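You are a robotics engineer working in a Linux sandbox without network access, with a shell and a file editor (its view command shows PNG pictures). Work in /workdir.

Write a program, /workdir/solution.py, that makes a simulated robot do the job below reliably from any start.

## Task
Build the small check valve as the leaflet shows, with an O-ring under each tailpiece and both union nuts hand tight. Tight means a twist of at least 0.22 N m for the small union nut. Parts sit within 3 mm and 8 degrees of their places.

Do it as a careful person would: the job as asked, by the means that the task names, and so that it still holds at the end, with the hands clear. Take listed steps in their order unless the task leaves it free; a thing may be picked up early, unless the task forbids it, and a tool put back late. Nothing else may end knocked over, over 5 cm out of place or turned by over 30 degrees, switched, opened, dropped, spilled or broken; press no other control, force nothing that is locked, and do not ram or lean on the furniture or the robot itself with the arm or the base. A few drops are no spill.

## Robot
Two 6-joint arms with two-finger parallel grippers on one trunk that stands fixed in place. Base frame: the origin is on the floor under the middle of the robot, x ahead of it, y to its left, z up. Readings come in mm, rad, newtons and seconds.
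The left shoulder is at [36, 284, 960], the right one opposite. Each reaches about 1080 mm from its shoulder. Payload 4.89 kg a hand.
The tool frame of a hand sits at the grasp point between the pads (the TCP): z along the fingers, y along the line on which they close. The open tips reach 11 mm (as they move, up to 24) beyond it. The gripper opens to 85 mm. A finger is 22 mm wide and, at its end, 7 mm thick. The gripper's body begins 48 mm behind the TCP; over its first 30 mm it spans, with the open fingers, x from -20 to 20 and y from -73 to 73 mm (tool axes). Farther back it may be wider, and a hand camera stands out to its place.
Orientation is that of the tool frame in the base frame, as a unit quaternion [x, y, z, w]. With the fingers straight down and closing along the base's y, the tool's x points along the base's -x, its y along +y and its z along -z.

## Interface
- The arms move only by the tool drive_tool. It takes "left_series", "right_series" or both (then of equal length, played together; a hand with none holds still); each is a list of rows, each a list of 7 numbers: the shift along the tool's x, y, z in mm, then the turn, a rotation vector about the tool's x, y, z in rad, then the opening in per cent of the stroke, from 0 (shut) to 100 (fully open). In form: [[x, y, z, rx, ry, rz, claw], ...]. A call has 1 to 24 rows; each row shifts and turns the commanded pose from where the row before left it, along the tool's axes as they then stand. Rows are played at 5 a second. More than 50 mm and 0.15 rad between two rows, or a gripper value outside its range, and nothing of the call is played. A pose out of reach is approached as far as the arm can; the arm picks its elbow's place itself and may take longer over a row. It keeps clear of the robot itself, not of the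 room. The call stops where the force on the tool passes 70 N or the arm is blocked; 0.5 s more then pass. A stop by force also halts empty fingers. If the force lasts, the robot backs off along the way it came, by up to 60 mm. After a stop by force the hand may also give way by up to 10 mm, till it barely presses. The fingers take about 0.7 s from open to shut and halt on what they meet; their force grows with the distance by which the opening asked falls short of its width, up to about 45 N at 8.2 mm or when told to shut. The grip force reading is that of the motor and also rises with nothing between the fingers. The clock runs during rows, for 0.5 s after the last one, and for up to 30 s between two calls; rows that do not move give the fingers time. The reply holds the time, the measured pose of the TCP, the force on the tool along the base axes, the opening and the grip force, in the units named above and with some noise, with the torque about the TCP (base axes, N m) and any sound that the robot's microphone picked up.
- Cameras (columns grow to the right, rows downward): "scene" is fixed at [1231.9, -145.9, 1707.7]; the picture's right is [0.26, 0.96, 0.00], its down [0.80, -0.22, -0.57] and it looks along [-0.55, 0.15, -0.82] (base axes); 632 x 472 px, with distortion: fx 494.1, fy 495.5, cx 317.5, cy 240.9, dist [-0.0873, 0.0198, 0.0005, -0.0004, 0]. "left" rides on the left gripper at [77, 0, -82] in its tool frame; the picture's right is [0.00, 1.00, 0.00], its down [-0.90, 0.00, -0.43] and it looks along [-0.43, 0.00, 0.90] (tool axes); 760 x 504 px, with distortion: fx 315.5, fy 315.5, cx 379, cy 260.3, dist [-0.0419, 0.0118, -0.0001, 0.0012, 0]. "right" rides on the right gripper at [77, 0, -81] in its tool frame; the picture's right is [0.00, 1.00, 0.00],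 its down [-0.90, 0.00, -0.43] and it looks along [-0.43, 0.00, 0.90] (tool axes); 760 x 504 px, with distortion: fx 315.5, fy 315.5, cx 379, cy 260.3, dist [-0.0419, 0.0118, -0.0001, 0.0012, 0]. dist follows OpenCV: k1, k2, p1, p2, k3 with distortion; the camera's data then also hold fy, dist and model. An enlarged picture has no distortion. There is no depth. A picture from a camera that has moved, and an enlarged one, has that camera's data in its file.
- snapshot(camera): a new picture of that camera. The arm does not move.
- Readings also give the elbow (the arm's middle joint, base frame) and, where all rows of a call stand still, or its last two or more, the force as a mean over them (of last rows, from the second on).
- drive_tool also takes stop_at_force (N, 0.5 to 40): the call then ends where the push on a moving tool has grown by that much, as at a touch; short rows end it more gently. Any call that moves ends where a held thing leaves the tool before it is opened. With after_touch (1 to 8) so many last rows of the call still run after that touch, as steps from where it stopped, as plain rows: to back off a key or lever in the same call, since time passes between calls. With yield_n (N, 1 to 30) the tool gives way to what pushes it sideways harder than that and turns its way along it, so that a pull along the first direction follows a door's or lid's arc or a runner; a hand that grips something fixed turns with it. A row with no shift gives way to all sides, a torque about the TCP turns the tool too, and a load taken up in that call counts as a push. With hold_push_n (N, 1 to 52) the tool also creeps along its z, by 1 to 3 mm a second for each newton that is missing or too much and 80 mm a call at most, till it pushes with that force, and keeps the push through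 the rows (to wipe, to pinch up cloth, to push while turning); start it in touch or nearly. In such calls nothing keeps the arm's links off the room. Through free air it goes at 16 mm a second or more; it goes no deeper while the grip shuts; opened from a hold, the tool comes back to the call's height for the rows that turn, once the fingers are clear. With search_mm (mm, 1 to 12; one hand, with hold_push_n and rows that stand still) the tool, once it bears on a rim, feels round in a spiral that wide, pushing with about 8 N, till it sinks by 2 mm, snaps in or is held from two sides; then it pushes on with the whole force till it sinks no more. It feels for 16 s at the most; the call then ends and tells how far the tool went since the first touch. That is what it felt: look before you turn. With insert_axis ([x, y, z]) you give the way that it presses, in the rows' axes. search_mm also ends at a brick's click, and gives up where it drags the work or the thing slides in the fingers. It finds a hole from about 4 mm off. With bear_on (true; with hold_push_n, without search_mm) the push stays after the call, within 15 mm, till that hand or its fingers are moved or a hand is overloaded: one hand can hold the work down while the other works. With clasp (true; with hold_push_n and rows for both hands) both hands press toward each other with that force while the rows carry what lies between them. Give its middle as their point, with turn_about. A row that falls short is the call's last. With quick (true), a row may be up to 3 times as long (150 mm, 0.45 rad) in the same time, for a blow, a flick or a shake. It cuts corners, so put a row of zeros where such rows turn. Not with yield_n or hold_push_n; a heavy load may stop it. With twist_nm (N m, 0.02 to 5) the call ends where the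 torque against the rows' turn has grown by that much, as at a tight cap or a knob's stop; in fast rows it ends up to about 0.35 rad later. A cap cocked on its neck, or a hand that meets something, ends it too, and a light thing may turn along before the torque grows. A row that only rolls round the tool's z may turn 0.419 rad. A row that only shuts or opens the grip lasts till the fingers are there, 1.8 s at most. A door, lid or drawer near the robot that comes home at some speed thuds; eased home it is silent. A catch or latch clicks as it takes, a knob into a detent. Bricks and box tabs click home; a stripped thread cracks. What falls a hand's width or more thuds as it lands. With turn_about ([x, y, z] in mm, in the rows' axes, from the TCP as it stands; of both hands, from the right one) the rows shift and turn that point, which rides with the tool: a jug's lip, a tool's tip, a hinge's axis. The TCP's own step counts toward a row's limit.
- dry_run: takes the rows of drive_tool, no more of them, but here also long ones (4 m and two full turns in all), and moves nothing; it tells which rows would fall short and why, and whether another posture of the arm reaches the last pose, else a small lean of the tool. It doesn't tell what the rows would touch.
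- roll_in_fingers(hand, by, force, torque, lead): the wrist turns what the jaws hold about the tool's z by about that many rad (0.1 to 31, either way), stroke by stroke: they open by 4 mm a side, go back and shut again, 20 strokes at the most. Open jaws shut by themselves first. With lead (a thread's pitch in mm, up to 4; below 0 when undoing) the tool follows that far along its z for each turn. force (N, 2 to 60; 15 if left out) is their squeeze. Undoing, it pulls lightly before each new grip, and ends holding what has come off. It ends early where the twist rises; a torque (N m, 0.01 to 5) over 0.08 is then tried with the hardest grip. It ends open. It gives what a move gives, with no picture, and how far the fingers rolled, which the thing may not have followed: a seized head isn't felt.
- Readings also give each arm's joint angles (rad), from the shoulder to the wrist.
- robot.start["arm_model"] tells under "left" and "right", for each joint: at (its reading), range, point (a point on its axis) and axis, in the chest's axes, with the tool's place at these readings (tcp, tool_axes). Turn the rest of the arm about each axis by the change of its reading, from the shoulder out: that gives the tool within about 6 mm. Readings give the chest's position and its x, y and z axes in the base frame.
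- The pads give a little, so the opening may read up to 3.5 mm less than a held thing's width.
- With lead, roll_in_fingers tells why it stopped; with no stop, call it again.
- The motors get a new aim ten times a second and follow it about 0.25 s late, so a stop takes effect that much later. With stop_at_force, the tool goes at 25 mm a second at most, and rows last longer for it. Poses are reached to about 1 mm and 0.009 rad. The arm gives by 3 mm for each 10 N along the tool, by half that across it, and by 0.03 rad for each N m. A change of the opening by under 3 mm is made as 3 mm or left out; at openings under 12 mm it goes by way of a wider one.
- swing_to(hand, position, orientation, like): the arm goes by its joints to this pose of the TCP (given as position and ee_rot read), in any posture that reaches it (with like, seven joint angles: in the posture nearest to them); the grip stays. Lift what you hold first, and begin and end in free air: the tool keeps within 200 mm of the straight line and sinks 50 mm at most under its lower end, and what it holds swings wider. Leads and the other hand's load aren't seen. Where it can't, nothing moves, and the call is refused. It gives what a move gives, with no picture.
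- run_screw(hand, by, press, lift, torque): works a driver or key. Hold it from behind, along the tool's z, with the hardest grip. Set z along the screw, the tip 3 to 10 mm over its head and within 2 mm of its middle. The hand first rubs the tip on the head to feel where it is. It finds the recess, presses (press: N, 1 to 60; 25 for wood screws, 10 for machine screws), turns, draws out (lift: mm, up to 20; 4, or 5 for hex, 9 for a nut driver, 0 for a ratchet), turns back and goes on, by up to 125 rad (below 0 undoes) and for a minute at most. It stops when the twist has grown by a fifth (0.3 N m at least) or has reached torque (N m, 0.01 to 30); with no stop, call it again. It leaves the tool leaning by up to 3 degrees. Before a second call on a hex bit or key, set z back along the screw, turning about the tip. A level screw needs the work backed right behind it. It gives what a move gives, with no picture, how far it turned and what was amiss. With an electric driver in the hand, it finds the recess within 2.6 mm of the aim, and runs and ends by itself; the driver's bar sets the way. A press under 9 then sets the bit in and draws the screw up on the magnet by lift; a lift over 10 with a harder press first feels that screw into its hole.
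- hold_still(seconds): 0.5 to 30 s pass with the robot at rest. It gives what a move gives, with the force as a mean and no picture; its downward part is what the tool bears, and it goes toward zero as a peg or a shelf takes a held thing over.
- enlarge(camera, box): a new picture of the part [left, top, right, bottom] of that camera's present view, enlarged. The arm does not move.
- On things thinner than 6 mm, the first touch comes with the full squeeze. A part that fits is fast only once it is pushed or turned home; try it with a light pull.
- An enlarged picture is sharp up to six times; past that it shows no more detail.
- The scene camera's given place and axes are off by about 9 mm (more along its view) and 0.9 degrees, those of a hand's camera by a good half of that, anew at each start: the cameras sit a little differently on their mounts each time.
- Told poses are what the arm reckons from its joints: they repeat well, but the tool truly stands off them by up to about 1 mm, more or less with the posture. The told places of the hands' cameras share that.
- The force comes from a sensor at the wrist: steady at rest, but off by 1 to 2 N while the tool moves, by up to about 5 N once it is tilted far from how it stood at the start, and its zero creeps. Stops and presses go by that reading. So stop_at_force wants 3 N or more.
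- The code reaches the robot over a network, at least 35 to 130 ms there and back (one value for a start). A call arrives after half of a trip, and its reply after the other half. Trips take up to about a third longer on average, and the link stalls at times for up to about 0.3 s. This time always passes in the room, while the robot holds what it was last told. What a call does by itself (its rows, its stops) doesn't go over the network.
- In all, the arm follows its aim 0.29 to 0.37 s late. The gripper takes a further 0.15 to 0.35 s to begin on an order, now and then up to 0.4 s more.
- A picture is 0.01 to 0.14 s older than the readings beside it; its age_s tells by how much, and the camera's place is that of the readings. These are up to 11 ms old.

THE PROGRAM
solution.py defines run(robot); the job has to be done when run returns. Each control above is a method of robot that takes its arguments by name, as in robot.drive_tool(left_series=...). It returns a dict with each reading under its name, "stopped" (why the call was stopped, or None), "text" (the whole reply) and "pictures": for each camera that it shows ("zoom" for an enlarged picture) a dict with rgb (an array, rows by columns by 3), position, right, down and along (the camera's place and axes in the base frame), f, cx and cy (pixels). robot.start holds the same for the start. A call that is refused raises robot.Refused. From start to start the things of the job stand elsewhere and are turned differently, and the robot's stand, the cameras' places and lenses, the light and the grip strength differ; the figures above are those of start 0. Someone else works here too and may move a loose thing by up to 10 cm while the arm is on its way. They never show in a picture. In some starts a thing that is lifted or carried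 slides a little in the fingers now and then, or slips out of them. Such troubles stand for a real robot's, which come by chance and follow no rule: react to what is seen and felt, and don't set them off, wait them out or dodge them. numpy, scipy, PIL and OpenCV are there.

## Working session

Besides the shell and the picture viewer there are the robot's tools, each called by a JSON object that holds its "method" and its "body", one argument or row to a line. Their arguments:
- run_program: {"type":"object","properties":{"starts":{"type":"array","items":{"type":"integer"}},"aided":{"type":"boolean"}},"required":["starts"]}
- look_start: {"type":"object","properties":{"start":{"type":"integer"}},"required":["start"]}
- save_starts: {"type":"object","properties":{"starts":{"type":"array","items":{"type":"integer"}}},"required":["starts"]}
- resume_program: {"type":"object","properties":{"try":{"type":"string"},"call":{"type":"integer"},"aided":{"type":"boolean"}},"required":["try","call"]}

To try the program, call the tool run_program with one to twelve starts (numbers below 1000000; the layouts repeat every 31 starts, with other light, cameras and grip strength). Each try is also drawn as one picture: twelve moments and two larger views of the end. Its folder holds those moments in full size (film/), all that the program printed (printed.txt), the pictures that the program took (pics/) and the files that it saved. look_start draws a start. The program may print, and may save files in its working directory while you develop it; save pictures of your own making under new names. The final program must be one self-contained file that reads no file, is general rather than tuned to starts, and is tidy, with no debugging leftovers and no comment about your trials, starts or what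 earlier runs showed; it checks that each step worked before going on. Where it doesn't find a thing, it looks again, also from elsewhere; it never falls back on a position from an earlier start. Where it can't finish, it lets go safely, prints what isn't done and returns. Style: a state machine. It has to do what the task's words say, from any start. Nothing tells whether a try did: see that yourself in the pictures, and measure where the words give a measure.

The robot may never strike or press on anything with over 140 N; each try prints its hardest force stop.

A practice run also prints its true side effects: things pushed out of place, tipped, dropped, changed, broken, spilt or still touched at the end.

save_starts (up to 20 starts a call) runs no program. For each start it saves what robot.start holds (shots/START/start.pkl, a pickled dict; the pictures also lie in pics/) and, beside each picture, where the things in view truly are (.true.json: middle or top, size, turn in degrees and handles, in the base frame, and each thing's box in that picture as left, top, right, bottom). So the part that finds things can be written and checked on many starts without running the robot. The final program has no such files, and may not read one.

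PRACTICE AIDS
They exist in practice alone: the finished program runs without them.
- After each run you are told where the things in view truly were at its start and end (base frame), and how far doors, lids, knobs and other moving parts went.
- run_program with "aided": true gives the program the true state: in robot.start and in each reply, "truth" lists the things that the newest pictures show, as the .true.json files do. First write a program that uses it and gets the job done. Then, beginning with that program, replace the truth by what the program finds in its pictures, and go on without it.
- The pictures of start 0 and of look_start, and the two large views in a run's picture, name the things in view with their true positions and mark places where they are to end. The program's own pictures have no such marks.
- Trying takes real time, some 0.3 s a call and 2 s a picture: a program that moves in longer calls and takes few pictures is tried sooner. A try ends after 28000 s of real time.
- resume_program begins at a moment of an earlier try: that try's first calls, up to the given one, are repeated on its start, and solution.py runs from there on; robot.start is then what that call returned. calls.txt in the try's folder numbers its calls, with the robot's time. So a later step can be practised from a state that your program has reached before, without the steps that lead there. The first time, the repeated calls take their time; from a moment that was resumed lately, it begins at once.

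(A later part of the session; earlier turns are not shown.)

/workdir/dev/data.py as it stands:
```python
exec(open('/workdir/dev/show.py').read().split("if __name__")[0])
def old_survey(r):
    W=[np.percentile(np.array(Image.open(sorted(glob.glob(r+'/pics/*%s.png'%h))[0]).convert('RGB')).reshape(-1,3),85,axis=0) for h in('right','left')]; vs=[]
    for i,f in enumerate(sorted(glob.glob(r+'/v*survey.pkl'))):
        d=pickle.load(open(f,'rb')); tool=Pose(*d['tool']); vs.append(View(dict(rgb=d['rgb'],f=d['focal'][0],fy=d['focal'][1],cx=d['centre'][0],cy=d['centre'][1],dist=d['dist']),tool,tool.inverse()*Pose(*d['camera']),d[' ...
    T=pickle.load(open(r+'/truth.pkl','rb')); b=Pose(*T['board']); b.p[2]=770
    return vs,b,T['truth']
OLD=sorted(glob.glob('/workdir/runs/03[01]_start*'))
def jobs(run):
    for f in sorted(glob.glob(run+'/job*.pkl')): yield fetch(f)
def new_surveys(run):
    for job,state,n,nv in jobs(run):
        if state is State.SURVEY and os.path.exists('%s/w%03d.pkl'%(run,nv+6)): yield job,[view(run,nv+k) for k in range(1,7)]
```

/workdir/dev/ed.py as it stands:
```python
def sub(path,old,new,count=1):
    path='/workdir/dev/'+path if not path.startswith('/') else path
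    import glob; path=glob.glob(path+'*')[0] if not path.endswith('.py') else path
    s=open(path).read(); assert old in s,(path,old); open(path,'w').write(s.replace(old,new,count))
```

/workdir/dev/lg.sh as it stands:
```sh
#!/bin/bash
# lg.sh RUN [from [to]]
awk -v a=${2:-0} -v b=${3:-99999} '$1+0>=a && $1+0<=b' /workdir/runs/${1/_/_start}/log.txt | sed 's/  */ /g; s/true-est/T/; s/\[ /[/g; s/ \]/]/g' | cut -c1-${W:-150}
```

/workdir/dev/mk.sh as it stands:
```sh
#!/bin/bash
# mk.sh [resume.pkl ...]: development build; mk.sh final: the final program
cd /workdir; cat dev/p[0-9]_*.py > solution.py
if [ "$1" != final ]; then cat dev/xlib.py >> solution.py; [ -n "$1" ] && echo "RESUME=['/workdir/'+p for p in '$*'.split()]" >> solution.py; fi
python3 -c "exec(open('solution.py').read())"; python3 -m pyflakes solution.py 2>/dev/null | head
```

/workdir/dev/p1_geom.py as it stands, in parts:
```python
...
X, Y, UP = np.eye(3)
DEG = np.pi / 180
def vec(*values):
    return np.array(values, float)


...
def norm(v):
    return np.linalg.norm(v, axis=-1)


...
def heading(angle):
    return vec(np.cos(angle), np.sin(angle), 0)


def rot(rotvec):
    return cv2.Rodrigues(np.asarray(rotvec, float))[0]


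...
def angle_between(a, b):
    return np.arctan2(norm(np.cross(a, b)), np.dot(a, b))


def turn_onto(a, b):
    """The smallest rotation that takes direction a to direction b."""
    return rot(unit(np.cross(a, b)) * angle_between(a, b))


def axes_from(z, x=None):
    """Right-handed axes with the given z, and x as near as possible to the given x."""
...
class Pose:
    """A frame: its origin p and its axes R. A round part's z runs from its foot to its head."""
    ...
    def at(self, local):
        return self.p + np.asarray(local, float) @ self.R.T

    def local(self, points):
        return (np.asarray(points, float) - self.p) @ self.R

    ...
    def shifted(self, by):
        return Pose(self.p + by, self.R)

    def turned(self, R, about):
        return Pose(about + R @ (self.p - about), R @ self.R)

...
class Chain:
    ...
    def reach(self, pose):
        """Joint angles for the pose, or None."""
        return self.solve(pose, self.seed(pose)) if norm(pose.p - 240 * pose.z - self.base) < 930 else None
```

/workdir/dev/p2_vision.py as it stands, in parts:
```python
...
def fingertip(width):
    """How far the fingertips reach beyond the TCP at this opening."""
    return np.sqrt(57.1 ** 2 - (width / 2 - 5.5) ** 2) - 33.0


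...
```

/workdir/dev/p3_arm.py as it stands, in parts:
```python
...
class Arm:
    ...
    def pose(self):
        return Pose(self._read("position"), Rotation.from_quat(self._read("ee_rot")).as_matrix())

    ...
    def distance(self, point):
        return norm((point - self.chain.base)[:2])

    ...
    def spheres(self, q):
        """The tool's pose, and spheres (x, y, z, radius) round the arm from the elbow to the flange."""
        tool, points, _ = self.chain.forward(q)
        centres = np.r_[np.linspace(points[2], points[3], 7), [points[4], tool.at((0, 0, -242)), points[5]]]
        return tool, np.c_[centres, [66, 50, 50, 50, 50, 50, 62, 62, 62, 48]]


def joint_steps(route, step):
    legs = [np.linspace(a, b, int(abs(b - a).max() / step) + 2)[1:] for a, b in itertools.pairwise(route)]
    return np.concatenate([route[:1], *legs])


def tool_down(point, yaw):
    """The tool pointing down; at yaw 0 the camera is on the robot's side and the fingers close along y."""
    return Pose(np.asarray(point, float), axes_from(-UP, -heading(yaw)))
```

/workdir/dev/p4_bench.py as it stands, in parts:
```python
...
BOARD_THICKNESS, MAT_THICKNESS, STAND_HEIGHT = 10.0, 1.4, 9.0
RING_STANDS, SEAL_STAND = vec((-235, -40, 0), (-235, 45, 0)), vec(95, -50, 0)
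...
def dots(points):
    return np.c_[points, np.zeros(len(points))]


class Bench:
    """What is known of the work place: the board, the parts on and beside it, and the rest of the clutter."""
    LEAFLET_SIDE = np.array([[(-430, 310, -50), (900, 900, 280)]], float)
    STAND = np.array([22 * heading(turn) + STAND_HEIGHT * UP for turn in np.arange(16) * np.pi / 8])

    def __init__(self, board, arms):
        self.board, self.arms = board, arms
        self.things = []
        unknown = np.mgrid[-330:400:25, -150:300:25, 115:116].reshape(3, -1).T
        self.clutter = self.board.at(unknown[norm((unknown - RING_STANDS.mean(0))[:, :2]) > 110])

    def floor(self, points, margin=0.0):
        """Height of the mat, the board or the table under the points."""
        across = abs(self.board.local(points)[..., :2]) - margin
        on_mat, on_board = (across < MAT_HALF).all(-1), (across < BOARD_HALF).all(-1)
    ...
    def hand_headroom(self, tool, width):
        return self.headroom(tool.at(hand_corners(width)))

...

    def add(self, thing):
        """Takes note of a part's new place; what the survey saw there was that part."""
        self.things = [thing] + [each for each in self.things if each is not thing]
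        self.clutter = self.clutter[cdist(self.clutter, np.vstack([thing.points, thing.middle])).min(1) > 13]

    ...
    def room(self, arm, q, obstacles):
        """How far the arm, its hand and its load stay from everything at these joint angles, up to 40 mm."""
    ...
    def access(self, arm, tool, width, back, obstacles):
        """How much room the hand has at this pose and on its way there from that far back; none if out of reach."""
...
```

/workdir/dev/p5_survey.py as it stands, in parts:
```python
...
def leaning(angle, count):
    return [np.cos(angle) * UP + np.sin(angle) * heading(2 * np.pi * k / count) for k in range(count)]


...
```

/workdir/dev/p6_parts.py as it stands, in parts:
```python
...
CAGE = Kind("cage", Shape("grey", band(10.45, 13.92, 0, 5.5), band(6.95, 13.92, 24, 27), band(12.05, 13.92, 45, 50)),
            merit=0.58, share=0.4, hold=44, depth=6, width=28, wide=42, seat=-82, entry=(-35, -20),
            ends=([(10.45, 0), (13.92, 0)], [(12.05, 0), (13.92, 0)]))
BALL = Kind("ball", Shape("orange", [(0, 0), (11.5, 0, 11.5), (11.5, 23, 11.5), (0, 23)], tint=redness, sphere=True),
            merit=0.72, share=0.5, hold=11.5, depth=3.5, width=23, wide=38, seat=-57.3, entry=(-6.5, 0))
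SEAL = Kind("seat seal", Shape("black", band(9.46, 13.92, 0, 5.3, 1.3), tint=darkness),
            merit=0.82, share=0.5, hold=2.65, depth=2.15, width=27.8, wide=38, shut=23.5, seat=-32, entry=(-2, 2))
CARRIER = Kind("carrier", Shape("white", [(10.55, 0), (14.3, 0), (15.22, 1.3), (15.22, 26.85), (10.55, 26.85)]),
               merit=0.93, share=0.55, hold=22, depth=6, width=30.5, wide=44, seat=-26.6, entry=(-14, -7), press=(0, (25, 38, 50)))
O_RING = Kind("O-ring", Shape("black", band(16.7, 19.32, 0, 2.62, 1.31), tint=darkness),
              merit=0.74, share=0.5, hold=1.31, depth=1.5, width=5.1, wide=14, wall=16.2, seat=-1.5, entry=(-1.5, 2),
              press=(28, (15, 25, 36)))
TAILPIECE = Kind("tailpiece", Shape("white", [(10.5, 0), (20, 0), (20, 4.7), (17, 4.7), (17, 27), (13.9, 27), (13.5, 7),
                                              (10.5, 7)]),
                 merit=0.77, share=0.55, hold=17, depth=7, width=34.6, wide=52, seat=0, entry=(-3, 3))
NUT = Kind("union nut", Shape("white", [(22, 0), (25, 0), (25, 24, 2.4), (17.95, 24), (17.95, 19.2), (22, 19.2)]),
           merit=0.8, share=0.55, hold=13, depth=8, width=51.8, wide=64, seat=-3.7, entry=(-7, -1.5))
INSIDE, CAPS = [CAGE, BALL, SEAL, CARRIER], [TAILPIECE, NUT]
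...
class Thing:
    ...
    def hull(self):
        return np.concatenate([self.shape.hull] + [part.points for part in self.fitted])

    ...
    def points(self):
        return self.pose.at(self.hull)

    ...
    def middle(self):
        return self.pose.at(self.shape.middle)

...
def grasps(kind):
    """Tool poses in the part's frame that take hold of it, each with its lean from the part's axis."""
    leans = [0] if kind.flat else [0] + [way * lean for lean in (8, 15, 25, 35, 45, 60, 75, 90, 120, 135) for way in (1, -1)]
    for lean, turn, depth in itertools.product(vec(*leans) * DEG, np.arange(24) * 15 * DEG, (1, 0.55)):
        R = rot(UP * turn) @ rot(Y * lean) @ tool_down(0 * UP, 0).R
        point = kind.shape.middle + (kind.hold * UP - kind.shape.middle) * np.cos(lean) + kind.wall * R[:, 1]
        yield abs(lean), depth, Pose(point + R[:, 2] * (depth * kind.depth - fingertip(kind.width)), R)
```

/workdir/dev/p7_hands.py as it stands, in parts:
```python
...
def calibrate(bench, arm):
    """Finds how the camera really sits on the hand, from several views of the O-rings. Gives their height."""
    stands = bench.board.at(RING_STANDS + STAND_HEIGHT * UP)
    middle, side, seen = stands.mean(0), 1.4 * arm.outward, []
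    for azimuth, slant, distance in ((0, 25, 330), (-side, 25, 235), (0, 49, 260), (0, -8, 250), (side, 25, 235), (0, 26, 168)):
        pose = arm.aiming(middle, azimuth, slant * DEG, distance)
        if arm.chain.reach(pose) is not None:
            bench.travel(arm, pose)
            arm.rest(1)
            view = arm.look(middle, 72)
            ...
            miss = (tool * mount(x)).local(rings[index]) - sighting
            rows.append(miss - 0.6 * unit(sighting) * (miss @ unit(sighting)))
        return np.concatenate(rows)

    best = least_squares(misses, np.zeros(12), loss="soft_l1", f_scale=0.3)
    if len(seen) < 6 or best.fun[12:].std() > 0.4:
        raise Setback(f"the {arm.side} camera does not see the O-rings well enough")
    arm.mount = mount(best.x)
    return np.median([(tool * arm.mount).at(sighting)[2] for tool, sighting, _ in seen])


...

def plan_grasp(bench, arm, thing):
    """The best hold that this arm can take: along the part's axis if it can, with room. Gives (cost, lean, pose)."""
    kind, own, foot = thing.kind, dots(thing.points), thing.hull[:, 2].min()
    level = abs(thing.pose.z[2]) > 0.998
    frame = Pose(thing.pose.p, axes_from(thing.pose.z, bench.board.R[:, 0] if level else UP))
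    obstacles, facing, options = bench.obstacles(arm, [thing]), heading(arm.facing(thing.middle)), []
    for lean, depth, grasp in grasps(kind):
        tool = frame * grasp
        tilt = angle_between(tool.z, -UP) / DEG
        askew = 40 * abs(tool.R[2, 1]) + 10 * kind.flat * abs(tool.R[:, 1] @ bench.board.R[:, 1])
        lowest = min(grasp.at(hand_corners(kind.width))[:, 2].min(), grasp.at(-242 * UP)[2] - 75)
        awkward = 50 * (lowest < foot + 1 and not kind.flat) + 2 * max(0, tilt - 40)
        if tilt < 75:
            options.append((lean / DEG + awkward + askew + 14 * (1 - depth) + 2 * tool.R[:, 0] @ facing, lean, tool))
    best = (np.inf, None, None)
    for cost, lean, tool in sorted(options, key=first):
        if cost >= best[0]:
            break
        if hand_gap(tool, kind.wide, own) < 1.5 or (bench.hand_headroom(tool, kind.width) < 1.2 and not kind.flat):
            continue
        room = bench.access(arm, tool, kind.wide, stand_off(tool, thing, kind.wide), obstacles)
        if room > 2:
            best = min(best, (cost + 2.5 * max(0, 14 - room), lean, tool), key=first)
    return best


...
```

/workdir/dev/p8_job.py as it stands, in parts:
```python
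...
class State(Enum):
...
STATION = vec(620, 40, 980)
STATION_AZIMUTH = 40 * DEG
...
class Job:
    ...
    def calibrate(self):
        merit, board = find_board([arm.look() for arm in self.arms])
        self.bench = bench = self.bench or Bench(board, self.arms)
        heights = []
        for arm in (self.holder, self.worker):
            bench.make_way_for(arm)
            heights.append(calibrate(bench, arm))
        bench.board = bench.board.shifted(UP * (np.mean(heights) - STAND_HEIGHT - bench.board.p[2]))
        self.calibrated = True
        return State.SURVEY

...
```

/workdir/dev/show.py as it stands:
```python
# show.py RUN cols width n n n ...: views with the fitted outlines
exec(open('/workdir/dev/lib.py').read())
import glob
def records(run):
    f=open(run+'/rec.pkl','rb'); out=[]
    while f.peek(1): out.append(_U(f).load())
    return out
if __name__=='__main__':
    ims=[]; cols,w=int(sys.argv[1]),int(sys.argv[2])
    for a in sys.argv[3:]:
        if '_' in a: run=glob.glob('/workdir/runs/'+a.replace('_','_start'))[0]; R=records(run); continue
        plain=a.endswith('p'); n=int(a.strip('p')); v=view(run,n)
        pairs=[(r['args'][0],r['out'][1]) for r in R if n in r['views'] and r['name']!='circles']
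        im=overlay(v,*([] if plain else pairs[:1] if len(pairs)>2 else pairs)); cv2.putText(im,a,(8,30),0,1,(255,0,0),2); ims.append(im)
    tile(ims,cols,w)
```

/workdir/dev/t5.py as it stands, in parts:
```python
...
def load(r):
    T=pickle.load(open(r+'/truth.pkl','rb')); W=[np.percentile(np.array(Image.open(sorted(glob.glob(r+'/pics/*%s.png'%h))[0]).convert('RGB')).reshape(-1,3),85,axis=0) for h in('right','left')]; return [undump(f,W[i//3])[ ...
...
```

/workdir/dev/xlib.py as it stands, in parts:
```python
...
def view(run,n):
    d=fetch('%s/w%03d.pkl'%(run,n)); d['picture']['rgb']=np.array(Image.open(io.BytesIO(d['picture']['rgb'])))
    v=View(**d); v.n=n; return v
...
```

```bash
cd /workdir; cat > /tmp/e.py <<'E'
exec(open('/workdir/dev/ed.py').read())
sub('p6_','''merit=0.74, share=0.5, hold=1.31, depth=1.5, width=5.1, wide=14, wall=16.2, seat=-1.5, entry=(-1.5, 2),''',
 '''merit=0.74, share=0.5, hold=1.31, depth=2.6, width=5.5, wide=12, wall=16, seat=-1.5, entry=(0.5, 5),''')
sub('p6_''',''' * np.cos(lean) + kind.wall * R[:, 1]''',''' * np.cos(lean)''')
sub('p4_','''    STAND = np.array([22 * heading(turn) + STAND_HEIGHT * UP for turn in np.arange(16) * np.pi / 8])
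''','''    STAND = np.array([22 * heading(turn) + STAND_HEIGHT * UP for turn in np.arange(16) * np.pi / 8])
    CROSS = np.array([(x, y, STAND_HEIGHT + 3 * (abs(y) > 20)) for x in range(-8, 9, 2) for y in range(-24, 25, 2)
                      if min(abs(x), abs(y)) <= 4])
''')
sub('p4_','''    def add(self, thing):''','''    def crosses(self):
        """The tops of the cross-shaped stands on which the O-rings lie."""
        return self.board.at(RING_STANDS[:, None] + self.CROSS).reshape(-1, 3)

    def add(self, thing):''')
sub('p7_','''from several views of the O-rings. Gives their height."""''','''from several views of the O-rings. Gives the board's shift."""''')
sub('p7_','''    return np.median([(tool * arm.mount).at(sighting)[2] for tool, sighting, _ in seen])''',
'''    return np.median([(tool * arm.mount).at(sighting) - stands[index] for tool, sighting, index in seen], axis=0)''')
sub('p8_','''        heights = []
''','''        shifts = []
''')
sub('p8_','''            heights.append(calibrate(bench, arm))
        bench.board = bench.board.shifted(UP * (np.mean(heights) - STAND_HEIGHT - bench.board.p[2]))
''','''            shifts.append(calibrate(bench, arm))
        bench.board = bench.board.shifted(np.mean(shifts, axis=0))
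''')
sub('p7_','''def plan_grasp(bench, arm, thing):
    """The best hold that this arm can take: along the part's axis if it can, with room. Gives (cost, lean, pose)."""
    kind, own, foot = thing.kind, dots(thing.points), thing.hull[:, 2].min()
    level = abs(thing.pose.z[2]) > 0.998
    frame = Pose(thing.pose.p, axes_from(thing.pose.z, bench.board.R[:, 0] if level else UP))
''','''def upright_frame(bench, thing):
    """The part's frame, turned about its axis to line up with the board or, if the part leans, with the slope."""
    return Pose(thing.pose.p, axes_from(thing.pose.z, bench.board.R[:, 0] if abs(thing.pose.z[2]) > 0.998 else UP))


def plan_pinch(bench, arm, ring):
    """The best hold on a ring's wall. Where the wall stands free, a leaning hand reaches farther past it."""
    kind, frame, tip = ring.kind, upright_frame(bench, ring), fingertip(ring.kind.wide)
    obstacles, under = bench.obstacles(arm, [ring]), np.r_[bench.points([ring]), bench.crosses()]
    facing, options = heading(arm.facing(ring.middle)), []
    for turn, lean, side in itertools.product(np.arange(24) * 15 * DEG, vec(0, 10, -10, 20, -20) * DEG, (1, -1)):
        R = frame.R @ rot(UP * turn) @ rot(X * side * np.pi * (side > 0))
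        tool = Pose(ring.middle + kind.wall * R[:, 1], R @ rot(X * lean))
        tool = tool.shifted(-tip * tool.z)
        x, y, z = tool.local(under).T
        swept = (abs(x) < 12.5) & (abs(y) < kind.wide / 2 + 7)
        depth = min(kind.depth, (z[swept] - tip).min(initial=9), bench.hand_headroom(tool, kind.wide))
        tilt = angle_between(tool.z, -UP) / DEG
        if depth > -0.5 and tilt < 60:
            cost = 12 * (kind.depth - depth) + 0.2 * (abs(lean) / DEG + tilt) + 2 * tool.R[:, 0] @ facing
            options.append((cost, abs(lean), tool.shifted(depth * tool.z)))
    for cost, lean, tool in sorted(options, key=first):
        if bench.access(arm, tool.shifted(-6 * tool.z), kind.wide, 25, obstacles) > 2:
            return cost, lean / 2, tool
    return np.inf, None, None


def plan_grasp(bench, arm, thing):
    """The best hold that this arm can take: along the part's axis if it can, with room. Gives (cost, lean, pose)."""
    if thing.kind.wall:
        return plan_pinch(bench, arm, thing)
    kind, frame, own, foot = thing.kind, upright_frame(bench, thing), dots(thing.points), thing.hull[:, 2].min()
''')
sub('p7_''','''    for turn, lean, side in itertools.product(np.arange(24) * 15 * DEG, vec(0, 10, -10, 20, -20) * DEG, (1, -1)):
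        R = frame.R @ rot(UP * turn) @ rot(X * side * np.pi * (side > 0))
''','''    for turn, lean in itertools.product(np.arange(24) * 15 * DEG, vec(0, 10, -10, 20, -20) * DEG):
        R = frame.R @ rot(UP * turn) @ rot(X * np.pi * (frame.z[2] > 0))
''')
sub('p7_''','return cost, lean / 2, tool','return cost, lean, tool')
sub('p7_''','vec(0, 10, -10, 20, -20) * DEG','vec(0, 10, -10, 20, -20) * DEG')
sub('p7_''',''' + 10 * kind.flat * abs(tool.R[:, 1] @ bench.board.R[:, 1])''','')
E
python3 /tmp/e.py; grep -n "^X\b\|^X,\|, X\b\|UP *=" dev/p1_geom.py; cat dev/ed.py
cat > /tmp/t.py <<'E'
exec(open('/workdir/dev/data.py').read())
for s in (62,68,72,70,65):
    r='/workdir/runs/037_start%d'%s
    job=[j for j,st,n,nv in jobs(r) if st is State.TIGHTEN][0]; b=job.bench; w,h=job.worker,job.holder
    station, inward = STATION * (1, w.outward, 1), heading(STATION_AZIMUTH * w.outward)
    side = Pose(station - 6 * inward, axes_from(inward, -UP)); p=side.shifted(-70*side.z)
    q=h.chain.reach(p); print(s,b.board.p.round(),h.side,'home',h.home.round(2),'goal',q.round(2))
    t,l=h.spheres(q); print(l[[0,3,6,7,8,9]].round())
    ob=b.obstacles(h); print([round(b.room(h,x,ob)) for x in joint_steps([h.home,q],0.15)])
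E
dev/mk.sh; python3 /tmp/t.py
```

```text
15:X, Y, UP = np.eye(3)
def sub(path,old,new,count=1):
    path='/workdir/dev/'+path if not path.startswith('/') else path
    import glob; path=glob.glob(path+'*')[0] if not path.endswith('.py') else path
    s=open(path).read(); assert old in s,(path,old); open(path,'w').write(s.replace(old,new,count))
62 [699. -10. 770.] left home [-0.45 -0.05  1.4   1.6   1.57  0.  ] goal [ 0.34  0.78  2.14  4.49  1.22 -0.  ]
[[ 339.  313. 1263.   66.]
 [ 379.  298. 1071.   50.]
 [ 419.  284.  880.   62.]
 [ 376.  164.  880.   62.]
 [ 376.  164.  980.   62.]
 [ 453.  100.  980.   48.]]
[40, 40, 40, 40, 40, 40, 40, 40, 35, 17, -6, -11, -28, -58, -87, -109, -94, -79, -67, -56, -46]
68 [700. -10. 770.] right home [-0.45 -0.05  1.4   1.6   1.57  0.  ] goal [ 0.34  0.78  2.14  4.49  1.22 -0.  ]
[[ 339. -313. 1263.   66.]
 [ 379. -298. 1071.   50.]
 [ 419. -284.  880.   62.]
 [ 376. -165.  880.   62.]
 [ 376. -164.  980.   62.]
 [ 453. -100.  980.   48.]]
[40, 40, 40, 40, 40, 40, 40, 40, 40, 40, 40, 40, 40, 40, 40, 36, 22, -1, 5, 18, 39]
72 [750.  -9. 770.] left home [-0.45 -0.05  1.4   1.6   1.57  0.  ] goal [0.34 0.78 2.14 4.49 1.22 0.  ]
[[ 339.  313. 1263.   66.]
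 [ 379.  298. 1071.   50.]
 [ 419.  284.  880.   62.]
 [ 376.  164.  880.   62.]
 [ 376.  164.  980.   62.]
 [ 453.  100.  980.   48.]]
[40, 40, 40, 40, 40, 40, 40, 40, 35, 17, -6, -11, -28, -58, -87, -108, -92, -78, -65, -54, -44]
70 [ 700. -111.  770.] left home [-0.45 -0.05  1.4   1.6   1.57  0.  ] goal [0.34 0.78 2.14 4.49 1.22 0.  ]
[[ 339.  313. 1263.   66.]
 [ 379.  298. 1071.   50.]
 [ 419.  284.  880.   62.]
 [ 376.  164.  880.   62.]
 [ 376.  164.  980.   62.]
 [ 453.  100.  980.   48.]]
[40, 40, 40, 40, 40, 40, 40, 40, 35, 17, -7, -30, -53, -58, -88, -115, -142, -167, -167, -156, -146]
65 [ 751. -110.  770.] left home [-0.45 -0.05  1.4   1.6   1.57  0.  ] goal [ 0.34  0.78  2.14  4.49  1.22 -0.  ]
[[ 339.  313. 1263.   66.]
 [ 379.  298. 1071.   50.]
 [ 419.  284.  880.   62.]
 [ 376.  164.  880.   62.]
 [ 376.  164.  980.   62.]
 [ 453.  100.  980.   48.]]
[40, 40, 40, 40, 40, 40, 40, 40, 35, 17, -7, -31, -53, -59, -88, -116, -142, -167, -166, -155, -146]
```

```bash
cd /workdir; sed -n '/^class Chain/,$p' dev/p1_geom.py; cat > /tmp/t.py <<'E'
exec(open('/workdir/dev/data.py').read())
r='/workdir/runs/037_start68'
job=[j for j,st,n,nv in jobs(r) if st is State.TIGHTEN][0]; L=job.arms[0]
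print(L.chain.base)
for z in (800,900,950,1000,1050):
    for d in range(900,700,-5):
        p=np.r_[(L.chain.base+d*heading(-.63))[:2],z]; q=L.chain.reach(tool_down(p,-.63))
        if q is not None: print(z,d,q.round(2)); break
for r in sorted(glob.glob('/workdir/runs/03[67]_start*')):
    for j,st,n,nv in jobs(r):
        if st is State.STAND:
            L=j.arms[0]; print(r[-8:],j.bench.board.p[:2].round(),L.chain.base[:2].round(),'valve',j.valve.middle.round(),'%.0f'%L.distance(j.valve.middle),'nearest mat %.0f'%L.distance(j.bench.board.at((-37,52,0)))); break
E
python3 /tmp/t.py
```

```text
class Chain:
    """Forward and inverse kinematics of one arm, from the robot's own arm model."""
    JOINTS = [0, 1, 3, 4, 5, 6]

    def __init__(self, model, chest):
        self.q0 = np.array(model["at"])[self.JOINTS]
        self.low, self.high = np.array(model["range"])[self.JOINTS].T
        self.points = chest.at(np.array(model["point"])[self.JOINTS])
        self.axes = unit(np.array(model["axis"])[self.JOINTS] @ chest.R.T)
        self.tool = chest * Pose(np.array(model["tcp"]), Rotation.from_matrix(model["tool_axes"]).as_matrix().T)
        self.base = self.points[0]

    def forward(self, q):
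        """The tool's pose, and a point on and the direction of each joint's axis."""
        R, t = np.eye(3), np.zeros(3)
        points, axes = np.empty((6, 3)), np.empty((6, 3))
        for i in range(6):
            points[i], axes[i] = R @ self.points[i] + t, R @ self.axes[i]
            R = R @ rot(self.axes[i] * (q[i] - self.q0[i]))
            t = points[i] - R @ self.points[i]
        return Pose(t, R) * self.tool, points, axes

    def solve(self, pose, q):
        """Joint angles for the pose in the posture of q, well inside the limits, or None."""
        q = np.array(q, float)
        for _ in range(40):
            tool, points, axes = self.forward(q)
            error = np.r_[(pose.p - tool.p) / 300, rotvec(pose.R @ tool.R.T)]
            if norm(error) < 1e-4:
                q[5] = wrapped(q[5])
                inside = np.all((q > self.low + 0.03) & (q < self.high - 0.03))
                return q if inside and q[2] > 0.2 and 0.4 < q[4] < np.pi - 0.4 else None
            J = np.c_[np.cross(axes, tool.p - points) / 300, axes].T
            step = J.T @ np.linalg.solve(J @ J.T + 1e-4 * np.eye(6), error)
            q += step * min(1, 0.6 / abs(step).max())
            q[2], q[4] = max(q[2], 0.1), np.clip(q[4], 0.2, np.pi - 0.2)
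        return None

    def seed(self, pose):
        """Elbow-up joint angles from which the search for this pose converges."""
        reach = pose.p - 240 * pose.z - self.base
        swing = bearing(reach) * self.axes[0, 2] - np.arcsin(134 / max(norm(reach[:2]), 140))
        return vec(swing, 0.3, 1.4, 1.7 + np.arccos(np.clip(-pose.z[2], -1, 1)), np.pi / 2, 0)

    def reach(self, pose):
        """Joint angles for the pose, or None."""
        return self.solve(pose, self.seed(pose)) if norm(pose.p - 240 * pose.z - self.base) < 930 else None
[ 59.9 420.1 960. ]
800 900 [ 0.48  1.24  0.47  1.71  1.57 -0.15]
900 900 [ 0.48  1.23  0.25  1.47  1.57 -0.15]
950 885 [ 0.48  1.14  0.28  1.43  1.57 -0.15]
1000 870 [ 0.48  1.09  0.26  1.35  1.57 -0.15]
1050 850 [ 0.47  1.03  0.25  1.28  1.57 -0.16]
_start37 [700. -10.] [ 60. 420.] valve [512. 137. 784.] 534 nearest mat 712
_start41 [750. -10.] [ 60. 420.] valve [674. -84. 822.] 794 nearest mat 754
_start44 [650.  39.] [ 60. 420.] valve [641.  77. 823.] 675 nearest mat 643
_start63 [750. -60.] [ 60. 420.] valve [772. 147. 784.] 762 nearest mat 781
_start62 [699. -10.] [ 60. 420.] valve [707. 202. 784.] 682 nearest mat 711
_start65 [ 751. -110.] [ 60. 420.] valve [768. -39. 823.] 843 nearest mat 810
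_start67 [750.  90.] [ 60. 420.] valve [743. 297. 784.] 694 nearest mat 710
_start68 [700.  -9.] [ 60. 420.] valve [535. 150. 784.] 547 nearest mat 711
_start69 [651.  39.] [ 60. 420.] valve [669. 123. 822.] 677 nearest mat 644
_start70 [ 700. -111.] [ 60. 420.] valve [691. 101. 784.] 707 nearest mat 770
_start71 [650.  40.] [ 60. 420.] valve [617.  49. 823.] 669 nearest mat 643
_start72 [750.  -9.] [ 60. 420.] valve [670. -84. 822.] 791 nearest mat 754
_start73 [701.  40.] [ 60. 420.] valve [704.  89. 822.] 724 nearest mat 687
_start74 [ 750. -111.] [ 60. 420.] valve [725. -41. 823.] 809 nearest mat 810
_start77 [700.  40.] [ 60. 420.] valve [713.  22. 822.] 765 nearest mat 686
_start94 [750. -60.] [ 60. 420.] valve [773. 146. 784.] 763 nearest mat 781
```

```bash
cd /workdir; n=$(grep -m1 "== TIGHTEN" runs/037_start62/log.txt | cut -d' ' -f1); W=190 dev/lg.sh 037_62 $((n-2)) $((n+75)) | cut -c1-230; n=$(grep -m1 "== TIGHTEN" runs/037_start72/log.txt | cut -d' ' -f1); W=190 dev/lg.sh 037_72 $((n+10)) $((n+60)) | head -24
```

```text
423 679s sight NUT 99 0.65 d(tool) [-0.1 -0.4 0.3] [-0.1 -0.1] w 64.4 T [0.3 -0.2 0.4] t0
425 681s == TIGHTEN union nut
430 692s PRINT tighten: the left arm has no free way to [562. 9. 980.]
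430 692s SETBACK
430 692s == RECOVER union nut
433 697s sight NUT 100 0.62 d(tool) [-0. 0.6 0.] [0.2 0.1] w 52.0 T [0.8 -0.3 -0.2] t0
435 701s feel put_down True short [0.1 0.2 8.5] at [689.7 -10.1 890.] w 52.0
440 711s == SURVEY union nut
463 749s survey -ring [464 35 780] t0 | body [688 -11 822] t0 | n nut [967 -108 780] t21 | piece [590 -103 784] t0 | n nut [632 193 785] t90
463 749s == STAND union nut
464 768s == CHECK union nut
470 776s measure NUT [107, 108] 0.54 [689.3 -10.2 882.4] d [1.7 1. 10.5] [0.2 0.5] T [0.7 -0.9 -17.4] t0
470 776s measure NUT [107, 108] 0.51 [689.3 -10.2 882.4] d [1.7 1.1 2.5] [0.3 0.4] T [0.7 -0.9 -17.4] t0
470 776s measure NUT [107, 108] 0.49 [688.2 -9.4 870.9] d [1.5 1.1 -17.] [4.4 -2.8] T [0.9 -1. -5.9] t0
470 776s measure NUT [107, 108] 0.47 [686.1 -10.4 868.6] d [-2.8 0.6 -5.] [14.6 -0.9] T [0.8 -0.4 -3.2] t0
470 776s measure NUT [107, 108] 0.52 [686. -13.1 869.7] d [-1.4 -2.5 -4.3] [15.5 12.4] T [0.7 -0.4 -4.] t0
470 776s measure NUT [107, 108] 0.49 [689.9 -13.6 870.4] d [2.1 -3.8 -3.2] [-0.8 14.4] T [0.2 -0.4 -5.] t0
470 776s measure NUT [107, 108] 0.50 [694.6 -13.5 872.9] d [7. -3.4 -0.9] [-14.4 9.5] T [-1.6 0.5 -7.3] t0
470 776s measure NUT [107, 108] 0.42 [692.1 -8.2 875.5] d [6.5 2.2 2.] [-11. -3.6] T [0.2 -2.1 -10.2] t0
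470 776s measure NUT [107, 108] 0.41 [693.8 -7.7 878.1] d [7. 3.7 4.3] [-10.4 -13.] T [-1.6 -0.5 -12.6] t0
470 776s measure NUT [107, 108] 0.46 [687.9 -4.7 873.4] d [1.2 7.1 -0.4] [4. -17.2] T [1.2 -2.7 -7.9] t0
470 776s measure NUT [107, 108] 0.46 [686.9 -4.2 875.5] d [-2.1 5.8 1.5] [8. -19.8] T [1.4 -2.7 -9.7] t0
470 776s == FETCH union nut
477 788s measure NUT [109, 110] 0.93 [966.2 -107.2 767.2] d [0.6 -2.1 -1.5] [5.8 -14.2] T [0.6 0.2 0.3] t16
477 788s measure NUT [109, 110] 0.91 [966.2 -107.2 767.2] d [0.6 -2.1 -1.5] [5.7 -14.2] T [0.6 0.2 0.3] t16
477 788s measure NUT [109, 110] 0.48 [968.7 -112.7 788.3] d [-0.2 0.5 -1.9] [-0.12 0.25 -0.96] T [0.8 -0.3 2.2] t16
477 788s grasp right cost 21 lean 15 tilt 12 0.2s
480 794s pick NUT 111 0.87 d(tool) [-0.2 0. 0.1] [-14.7 0.3] w 64.4 T [0.4 0.3 0.4] t16
484 799s feel pick False short [-0.1 -0.2 -0.1] at [965.7 -112.4 791.6] w 64.4
487 802s sight NUT 112 0.94 d(tool) [-0.3 0.2 0.1] [-14.6 0.5] w 52.0 T [0.2 -0.8 0.1] t15
487 802s == INSERT union nut
493 812s measure TAILPIECE [113, 114] 0.72 [689.7 -10.5 877.] d [1.9 0.9 0.8] [-0.1 1.4] T [0.3 0.2 -1.5] t0
495 813s sight NUT 115 0.97 d(tool) [0. 0. -0.1] [-14.5 0.4] w 52.0 T [0.5 0. -0.4] t1
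500 822s feel insert True short [0.5 -0. 20.2] at [690.5 -13.9 913.8] w 52.0
456 739s feel put_down True short [0.4 0.4 8.4] at [739.5 -9.4 890.3] w 52.0
461 749s == SURVEY union nut
485 789s survey piece [587 -30 784] t0 | n nut [947 -116 780] t21 | -ring [515 37 780] t0 | body [741 -8 822] t0 | n nut [681 187 785] t90
485 789s == STAND union nut
486 807s == CHECK union nut
492 815s measure NUT [115, 116] 0.43 [741.7 -5.9 868.5] d [0.5 1.3 -3.7] [1. -2.6] T [0.1 -0.5 -4.5] t0
492 815s measure NUT [115, 116] 0.36 [741.9 -5.8 873.6] d [0.1 2.1 -6.6] [-1.5 1.] T [0.4 -1.4 -9.6] t0
492 815s measure NUT [115, 116] 0.42 [742.8 -7.4 876.] d [0.5 0.9 -12.2] [-3.8 2.8] T [0. -0.2 -12.] t0
492 815s measure NUT [115, 116] 0.39 [738.1 -8.6 870.] d [-4.3 0.9 -4.1] [16.2 8.2] T [0.5 -0.1 -5.3] t0
492 815s measure NUT [115, 116] 0.43 [738.8 -9.7 869.7] d [-2.7 -2.8 -4.4] [14.6 11.] T [0.2 0.4 -5.1] t0
492 815s measure NUT [115, 116] 0.42 [742.5 -10.4 869.] d [0.9 -4.1 -4.8] [-0.6 13.9] T [-0.3 0.5 -4.6] t0
492 815s measure NUT [115, 116] 0.36 [744. -13.7 878.] d [3.3 -5.4 3.7] [-10.9 17.5] T [0.3 3. -13.2] t0
492 815s measure NUT [115, 116] 0.47 [749. -8.1 870.4] d [8.3 -0. -3.6] [-16.8 1.7] T [-3.5 0.7 -5.9] t0
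492 815s measure NUT [115, 116] 0.40 [746.8 -8.9 874.] d [5.5 -0.3 -0.1] [-14.3 -10.6] T [-1.8 4.1 -9.4] t0
492 815s measure NUT [115, 116] 0.41 [740.7 -1.7 872.5] d [0.2 7.2 -1.5] [5. -15.3] T [0.3 -2.1 -8.] t0
492 815s measure NUT [115, 116] 0.43 [739.7 -3.6 870.3] d [-2.7 3.5 -4.] [10.2 -17.4] T [0.2 0.3 -5.5] t0
492 815s == FETCH union nut
499 828s measure NUT [117, 118] 0.87 [947.1 -112.3 767.6] d [0.5 0.5 -1.4] [-0.2 -17.] T [-0. -0.1 -0.1] t17
499 828s measure NUT [117, 118] 0.86 [947.1 -112.3 767.6] d [0.5 0.5 -1.4] [-0.3 -17.] T [-0. -0.1 -0.1] t17
499 828s measure NUT [117, 118] 0.35 [945.1 -117.8 790.6] d [-0.9 2.5 0.4] [0.08 0.36 -0.93] T [0.9 -2.6 -0.5] t17
499 828s grasp right cost -1 lean 0 tilt 17 0.1s
502 830s pick NUT 119 0.92 d(tool) [0.1 0.2 -0.2] [-0.1 -0.2] w 64.3 T [0.2 0. -0.3] t17
504 834s feel pick False short [0.1 -0.2 -0.2] at [947.1 -120.1 791.6] w 64.3
```

```bash
cd /workdir; for k in CAGE BALL SEAL CARRIER TAILPIECE NUT; do echo -n "$k: "; for f in runs/03[567]_start*/log.txt; do awk -v k=$k '/== CHECK/{p=1;s="";next} /== /{if(p&&s!="")printf "%s; ",s; p=0} p&&$3=="measure"&&$4==k{s=s" "$7}' $f; done; echo; done | cut -c1-700; for s in 71 77 68; do echo "== $s"; grep "PRINT\|!!" runs/037_start$s/log.txt | cut -c1-130; done
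```

```text
CAGE:  0.76 0.77 0.77;  0.76 0.76 0.76;  0.79 0.79 0.79;  0.81;  0.78;  0.83;  0.80;  0.77;  0.80;  0.73;  0.80;  0.77;  0.74;  0.80;  0.66; 
BALL:  0.61 0.55 0.57;  0.61 0.61 0.49;  0.54 0.54 0.44;  0.64;  0.55;  0.57;  0.55;  0.57;  0.55;  0.62;  0.61;  0.62;  0.60;  0.68;  0.65; 
SEAL:  0.37 0.38 0.39;  0.40 0.41 0.69;  0.81 0.38 0.40;  0.82;  0.78;  0.88;  0.74;  0.52 0.43 0.39 0.77;  0.86;  0.80;  0.88;  0.80;  0.83;  0.84;  0.70; 
CARRIER:  0.86 0.86 0.64;  0.91;  0.78;  0.88;  0.83;  0.81;  0.84;  0.81;  0.87;  0.74;  0.81;  0.70;  0.60; 
TAILPIECE:  0.67 0.65 0.67;  0.76 0.76 0.77;  0.70 0.70 0.70;  0.78 0.77 0.77;  0.71;  0.73;  0.73;  0.67;  0.60;  0.67;  0.79;  0.69; 
NUT:  0.69 0.71 0.71;  0.63 0.64 0.59;  0.64 0.69 0.65;  0.62 0.60 0.60;  0.75;  0.54 0.51 0.49 0.47 0.52 0.49 0.50 0.42 0.41 0.46 0.46;  0.55 0.54 0.55;  0.75;  0.68;  0.44 0.71;  0.73;  0.45 0.67;  0.48 0.71;  0.66;  0.66;  0.66;  0.65;  0.42 0.67;  0.59;  0.62;  0.43 0.36 0.42 0.39 0.43 0.42 0.36 0.47 0.40 0.41 0.43; 
== 71
226 381s    !!  snap
270 443s    !! stopped in row 15 (right hand): the force on the tool changed by as mu snap
413 685s    !! stopped in row 21 (left hand): the torque grew by the amount asked; th 
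420 694s PRINT nut tight at 0.38 N m
484 810s    !! stopped in row 15 (left hand): the force on the tool changed by as muc snap
533 884s PRINT fetch: no union nut is at [940.  92. 780.]
575 968s PRINT fetch: the left hand cannot get at the union nut
614 1042s PRINT fetch: the left hand cannot get at the union nut
654 1125s PRINT fetch: the left hand cannot get at the union nut
696 1208s PRINT fetch: the left hand cannot get at the union nut
696 1208s PRINT not done: union nut
== 77
186 315s PRINT fetch: no carrier is at [593.  19. 784.]
281 510s    !!  snap
299 535s    !! stopped in row 1 (right hand): the held thing left the tool; the comma 
299 535s PRINT fetch: no O-ring is at [465.  85. 781.]
346 620s    !! stopped in row 1 (right hand): the held thing left the tool; the comma 
346 620s PRINT fetch: no O-ring is at [465.   0. 781.]
378 691s PRINT fetch: no O-ring is in sight
410 761s PRINT fetch: no O-ring is in sight
445 832s PRINT fetch: no O-ring is in sight
445 832s PRINT not done: O-ring, tailpiece, union nut, O-ring, tailpiece, union nut
== 68
72 154s PRINT stand: the left hand cannot get at the body
108 239s PRINT stand: the right hand cannot get at the body
338 634s    !!  snap
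380 691s    !! stopped in row 15 (right hand): the force on the tool changed by as mu snap
519 922s    !! stopped in row 19 (left hand): the torque grew by the amount asked; th 
526 931s PRINT nut tight at 0.36 N m
590 1047s    !! stopped in row 15 (left hand): the force on the tool changed by as muc snap
737 1278s PRINT tighten: the left arm has no free way to [562.   9. 980.]
790 1378s PRINT tighten: the left arm has no free way to [562.   9. 980.]
840 1471s PRINT tighten: the left arm has no free way to [562.   9. 980.]
890 1570s PRINT tighten: the left arm has no free way to [562.   9. 980.]
930 1648s PRINT not done: union nut
```

```bash
cd /workdir; nproc; cat > /tmp/t.py <<'E'
exec(open('/workdir/dev/data.py').read())
from multiprocessing import Pool
NEXT={CAGE:BALL,BALL:SEAL,SEAL:CARRIER,O_RING:TAILPIECE,TAILPIECE:NUT}
def best(kind,views,mouth):
    seat,shape=mouth.shifted(kind.seat*UP),kind.shape; rise,tl=(19,28*DEG) if kind in INSIDE else (3,8*DEG)
    gs=[seat.shifted(h*UP) for h in ((0,8,16) if kind in INSIDE else (0,-5,-10))]+[seat.shifted(2*UP).turned(turn_onto(UP,a),seat.p) for a in leaning(18*DEG,8)]
    b=0
    for share,pose in (measure(shape,views,g,6) for g in gs):
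        miss=pose.at(shape.middle)-seat.at(shape.middle)
        if norm(miss[:2])<3 and miss[2]<rise and angle_between(pose.z,UP)<tl: b=max(b,share)
    return b
def one(r):
    out=[]; R=records(r); seen=set()
    for job,state,n,nv in jobs(r):
        if not job.todo: continue
        k=job.todo[0]; key=(state,k,len(job.todo))
        if key in seen: continue
        seen.add(key)
        if state is State.CHECK or (state is State.INSERT and k is CAGE):
            rec=[x for x in R if x['name']=='circles' and x['views']==[nv+1,nv+2]]
            mouth=rec[0]['out'][1] if rec else job.valve.mouth
            try: views=[view(r,nv+1),view(r,nv+2)]
            except Exception: continue
            if state is State.INSERT: out.append((k.name,'absent',best(CAGE,views,mouth))); continue
            if k is not O_RING: out.append((k.name,'there',best(k,views,mouth)))
            if k in NEXT: out.append((NEXT[k].name,'absent',best(NEXT[k],views,mouth)))
    return out
with Pool(8) as p: res=sum(p.map(one,sorted(glob.glob('/workdir/runs/037_start*'))+['/workdir/runs/036_start44']),[])
for name in ('cage','ball','seat seal','carrier','tailpiece','union nut'):
    for w in ('there','absent'): print(name,w,np.sort([round(float(x[2]),2) for x in res if x[:2]==(name,w)]))
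E
time OMP_NUM_THREADS=1 python3 /tmp/t.py
```

```text
2
cage there [0.66 0.74 0.74 0.77 0.77 0.78 0.79 0.8  0.8  0.8  0.8  0.82 0.83]
cage absent [0.57 0.57 0.58 0.58 0.58 0.59 0.6  0.6  0.61 0.62 0.64 0.64 0.64]
ball there [0.56 0.57 0.58 0.61 0.62 0.62 0.63 0.63 0.63 0.64 0.65 0.67 0.69]
ball absent [0.   0.18 0.19 0.21 0.22 0.23 0.23 0.25 0.3  0.33 0.34 0.35 0.42]
seat seal there [0.73 0.76 0.77 0.79 0.8  0.81 0.81 0.82 0.83 0.85 0.86 0.88 0.89]
seat seal absent [0.43 0.44 0.45 0.46 0.48 0.48 0.48 0.49 0.49 0.52 0.52 0.53 0.53]
carrier there [0.65 0.73 0.76 0.78 0.81 0.81 0.82 0.83 0.84 0.86 0.87 0.88 0.91]
carrier absent [0.65 0.65 0.66 0.66 0.66 0.66 0.66 0.68 0.68 0.68 0.69 0.7  0.79]
tailpiece there [0.63 0.67 0.67 0.7  0.7  0.73 0.73 0.74 0.78 0.79]
tailpiece absent [0.53 0.57 0.59 0.6  0.61 0.61 0.61 0.61 0.64 0.65 0.66 0.74]
union nut there [0.58 0.59 0.62 0.64 0.65 0.68 0.69 0.75 0.76]
union nut absent [0. 0. 0. 0. 0. 0. 0. 0. 0. 0.]
real	1m30.021s
user	2m44.417s
sys	0m1.213s
```

```bash
cd /workdir; W=170 dev/lg.sh 037_71 526 576; W=170 dev/lg.sh 037_77 176 187;  W=170 dev/lg.sh 037_68 55 135
```

```text
530 880s measure NUT [115, 116] 0.93 [936. 92. 768.6] d [0.1 -0.4 -0.6] [17.7 -0.1] T [0.3 0.1 -0.] t18
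530 880s measure NUT [115, 116] 0.46 [938.1 92.3 767.9] d [-0.3 -0.3 -0.8] [5.9 -1.5] T [0.7 0. 0.2] t18
530 880s measure NUT [115, 116] 0.48 [943.1 91.7 789.7] d [-0.6 0.1 -1.6] [-0.33 0.03 -0.95] T [0.8 -0.1 1.6] t18
530 880s grasp left cost 53 lean 35 tilt 17 0.4s
533 884s pick NUT 117 0.13 d(tool) [-1.1 -3.7 -0.5] [-32.9 0.3] w 64.0 T [73.4 23.7 -8.8] t0
533 884s PRINT fetch: no union nut is at [940. 92. 780.]
533 884s SETBACK
533 884s == RECOVER union nut
536 892s == SURVEY union nut
560 932s survey n nut [1015 112 772] t0 | body [639 40 850] t0
560 932s == STAND union nut
567 950s measure TAILPIECE [124, 125] 0.73 [639.1 41.3 903.1] d [0.6 1. -0.7] [0.3 0.8] T [-0.2 0.5 0.4] t0
567 950s == FETCH union nut
575 968s measure NUT [126, 127] 0.92 [1014.4 112.1 760.3] d [-1. 0.2 0.2] [-0.7 -0.] T [-0.3 -0.1 -0.3] t0
575 968s measure NUT [126, 127] 0.47 [1014.5 111.6 781.9] d [0.1 -0.2 -2.5] [-0.01 0.02 -1.] T [-0.4 0.1 2.1] t0
575 968s PRINT fetch: the left hand cannot get at the union nut
575 968s SETBACK
575 968s == RECOVER union nut
176 299s circles 15.67 [50, 51] 0.98 [714.6 23.5 875.9] d [0.1 -0.2]
176 299s measure SEAL [50, 51] 0.84 [715.2 23.5 844.3] d [0.6 0. 0.4] [0.1 1.1] T [-0.2 -0.5 -1.] t0
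176 299s == FETCH carrier
183 310s measure CARRIER [52, 53] 0.92 [593.2 19.4 770.4] d [-0.3 -0. -0.1] [-0.2 0.1] T [-0.1 -0.5 -0.8] t0
183 310s measure CARRIER [52, 53] 0.66 [592.8 19.7 798.3] d [-0.1 0.1 1.1] [0.02 -0.01 -1.] T [-0. -0.5 -1.9] t0
183 310s grasp right cost -2 lean 0 tilt 0 0.2s
186 315s pick CARRIER 54 0.03 d(tool) [0.5 4.6 0.2] [-0. 0.1] w 44.7 T [15.4 103.6 1.5] t90
186 315s PRINT fetch: no carrier is at [593. 19. 784.]
186 315s SETBACK
186 315s == RECOVER carrier
61 104s survey body [535 150 784] t90 | ball [704 -83 782] t0 | n nut [860 33 783] t0 | seal [794 -59 782] t0 | cage [866 -39 796] t0 | piece [481 98 780] t22 | -ring [46
61 104s == STAND cage
69 151s measure INLET_UP [21, 22] 0.48 [568.2 109.1 785.8] d [1.3 0.5 0.7] [-0.62 0.79 -0.01] T [-0.2 -1. -0.1] t90
72 154s circles 10.5 [23] 0.55 [506. 192.5 784.] d [1.9 1.5]
72 154s circles 15.67 [23] 0.94 [504.1 190.9 783.9] d [-0. -0.]
72 154s PRINT stand: the left hand cannot get at the body
72 154s SETBACK
72 154s == RECOVER cage
75 162s == SURVEY cage
98 200s survey body [534 151 784] t90 | ball [705 -81 782] t0 | cage [867 -39 796] t0 | n nut [861 33 783] t0 | seal [795 -59 782] t0 | -ring [465 36 781] t0 | piece [481
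98 200s == STAND cage
105 236s measure INLET_UP [30, 31] 0.34 [568.4 108. 782.7] d [3. -2. -1.3] [-0.61 0.79 0.01] T [-0.6 -0.1 1.9] t90
108 239s circles 10.5 [32] 1.77 [568.3 107.9 785.7] d [-0.1 -0.1]
108 239s circles 15.67 [32] 0.85 [568.6 108.2 785.8] d [0.2 0.1]
108 239s PRINT stand: the right hand cannot get at the body
108 239s SETBACK
108 239s == RECOVER cage
112 252s == SURVEY cage
133 283s survey body [535 149 784] t90 | ball [704 -83 782] t0 | seal [794 -59 782] t0 | cage [866 -39 796] t0 | -ring [464 -50 781] t0 | piece [481 97 780] t22 | n nut [
133 283s == STAND cage
```

```bash
cd /workdir; python3 - <<'E'
import json,glob,numpy as np,collections
D=collections.defaultdict(list)
for d in sorted(glob.glob('shots/*')):
    T={}
    for f in glob.glob(d+'/**/*.true.json',recursive=True):
        j=json.load(open(f)); j=j if isinstance(j,list) else j.get('things',j)
        for t in j: T.setdefault(t['name'],t)
    s=T.get('thick seat seal')
    if not s: continue
    key='centre' if 'centre' in s else 'middle'
    b=np.array(s[key])[:2]-(95,-50)
    for n,t in T.items():
        if any(w in n for w in('small','thin','thick','orange','grey ball','white seat','clear valve body','inlet','outlet')): continue
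        c=np.array(t.get(key) or t.get('top')); D[n].append((np.r_[c[:2]-b,c[2]],t.get('size'),t.get('yaw')))
for n,v in D.items():
    P=np.array([x[0] for x in v]); print(n,len(v),P.min(0),P.max(0),v[0][1],min(x[2] for x in v),max(x[2] for x in v))
E
ls shots | tr '\n' ' '; ls runs/037_start71/film | head -20
```

```text
clear check valve 14 [-150.  234.  791.] [-149.  234.  791.] [61.0, 61.0, 192.0] 66.0 66.0
valve leaflet 6 [-186.  426.  893.] [-175.  483.  893.] [420.0, 193.0, 265.0] -2.0 1.0
red desk sign 3 [ 79. 356. 807.] [ 79. 356. 807.] [50.0, 21.0, 93.0] -16.0 -16.0
0 1 10 11 12 13 14 15 3 4 5 6 7 8 9 00_0s.png
01_41s.png
02_74s.png
03_140s.png
04_199s.png
05_284s.png
06_392s.png
07_547s.png
08_758s.png
09_893s.png
10_1050s.png
11_1216s.pngTraceback (most recent call last):
  File "<stdin>", line 16, in <module>
TypeError: '<' not supported between instances of 'NoneType' and 'NoneType'
```

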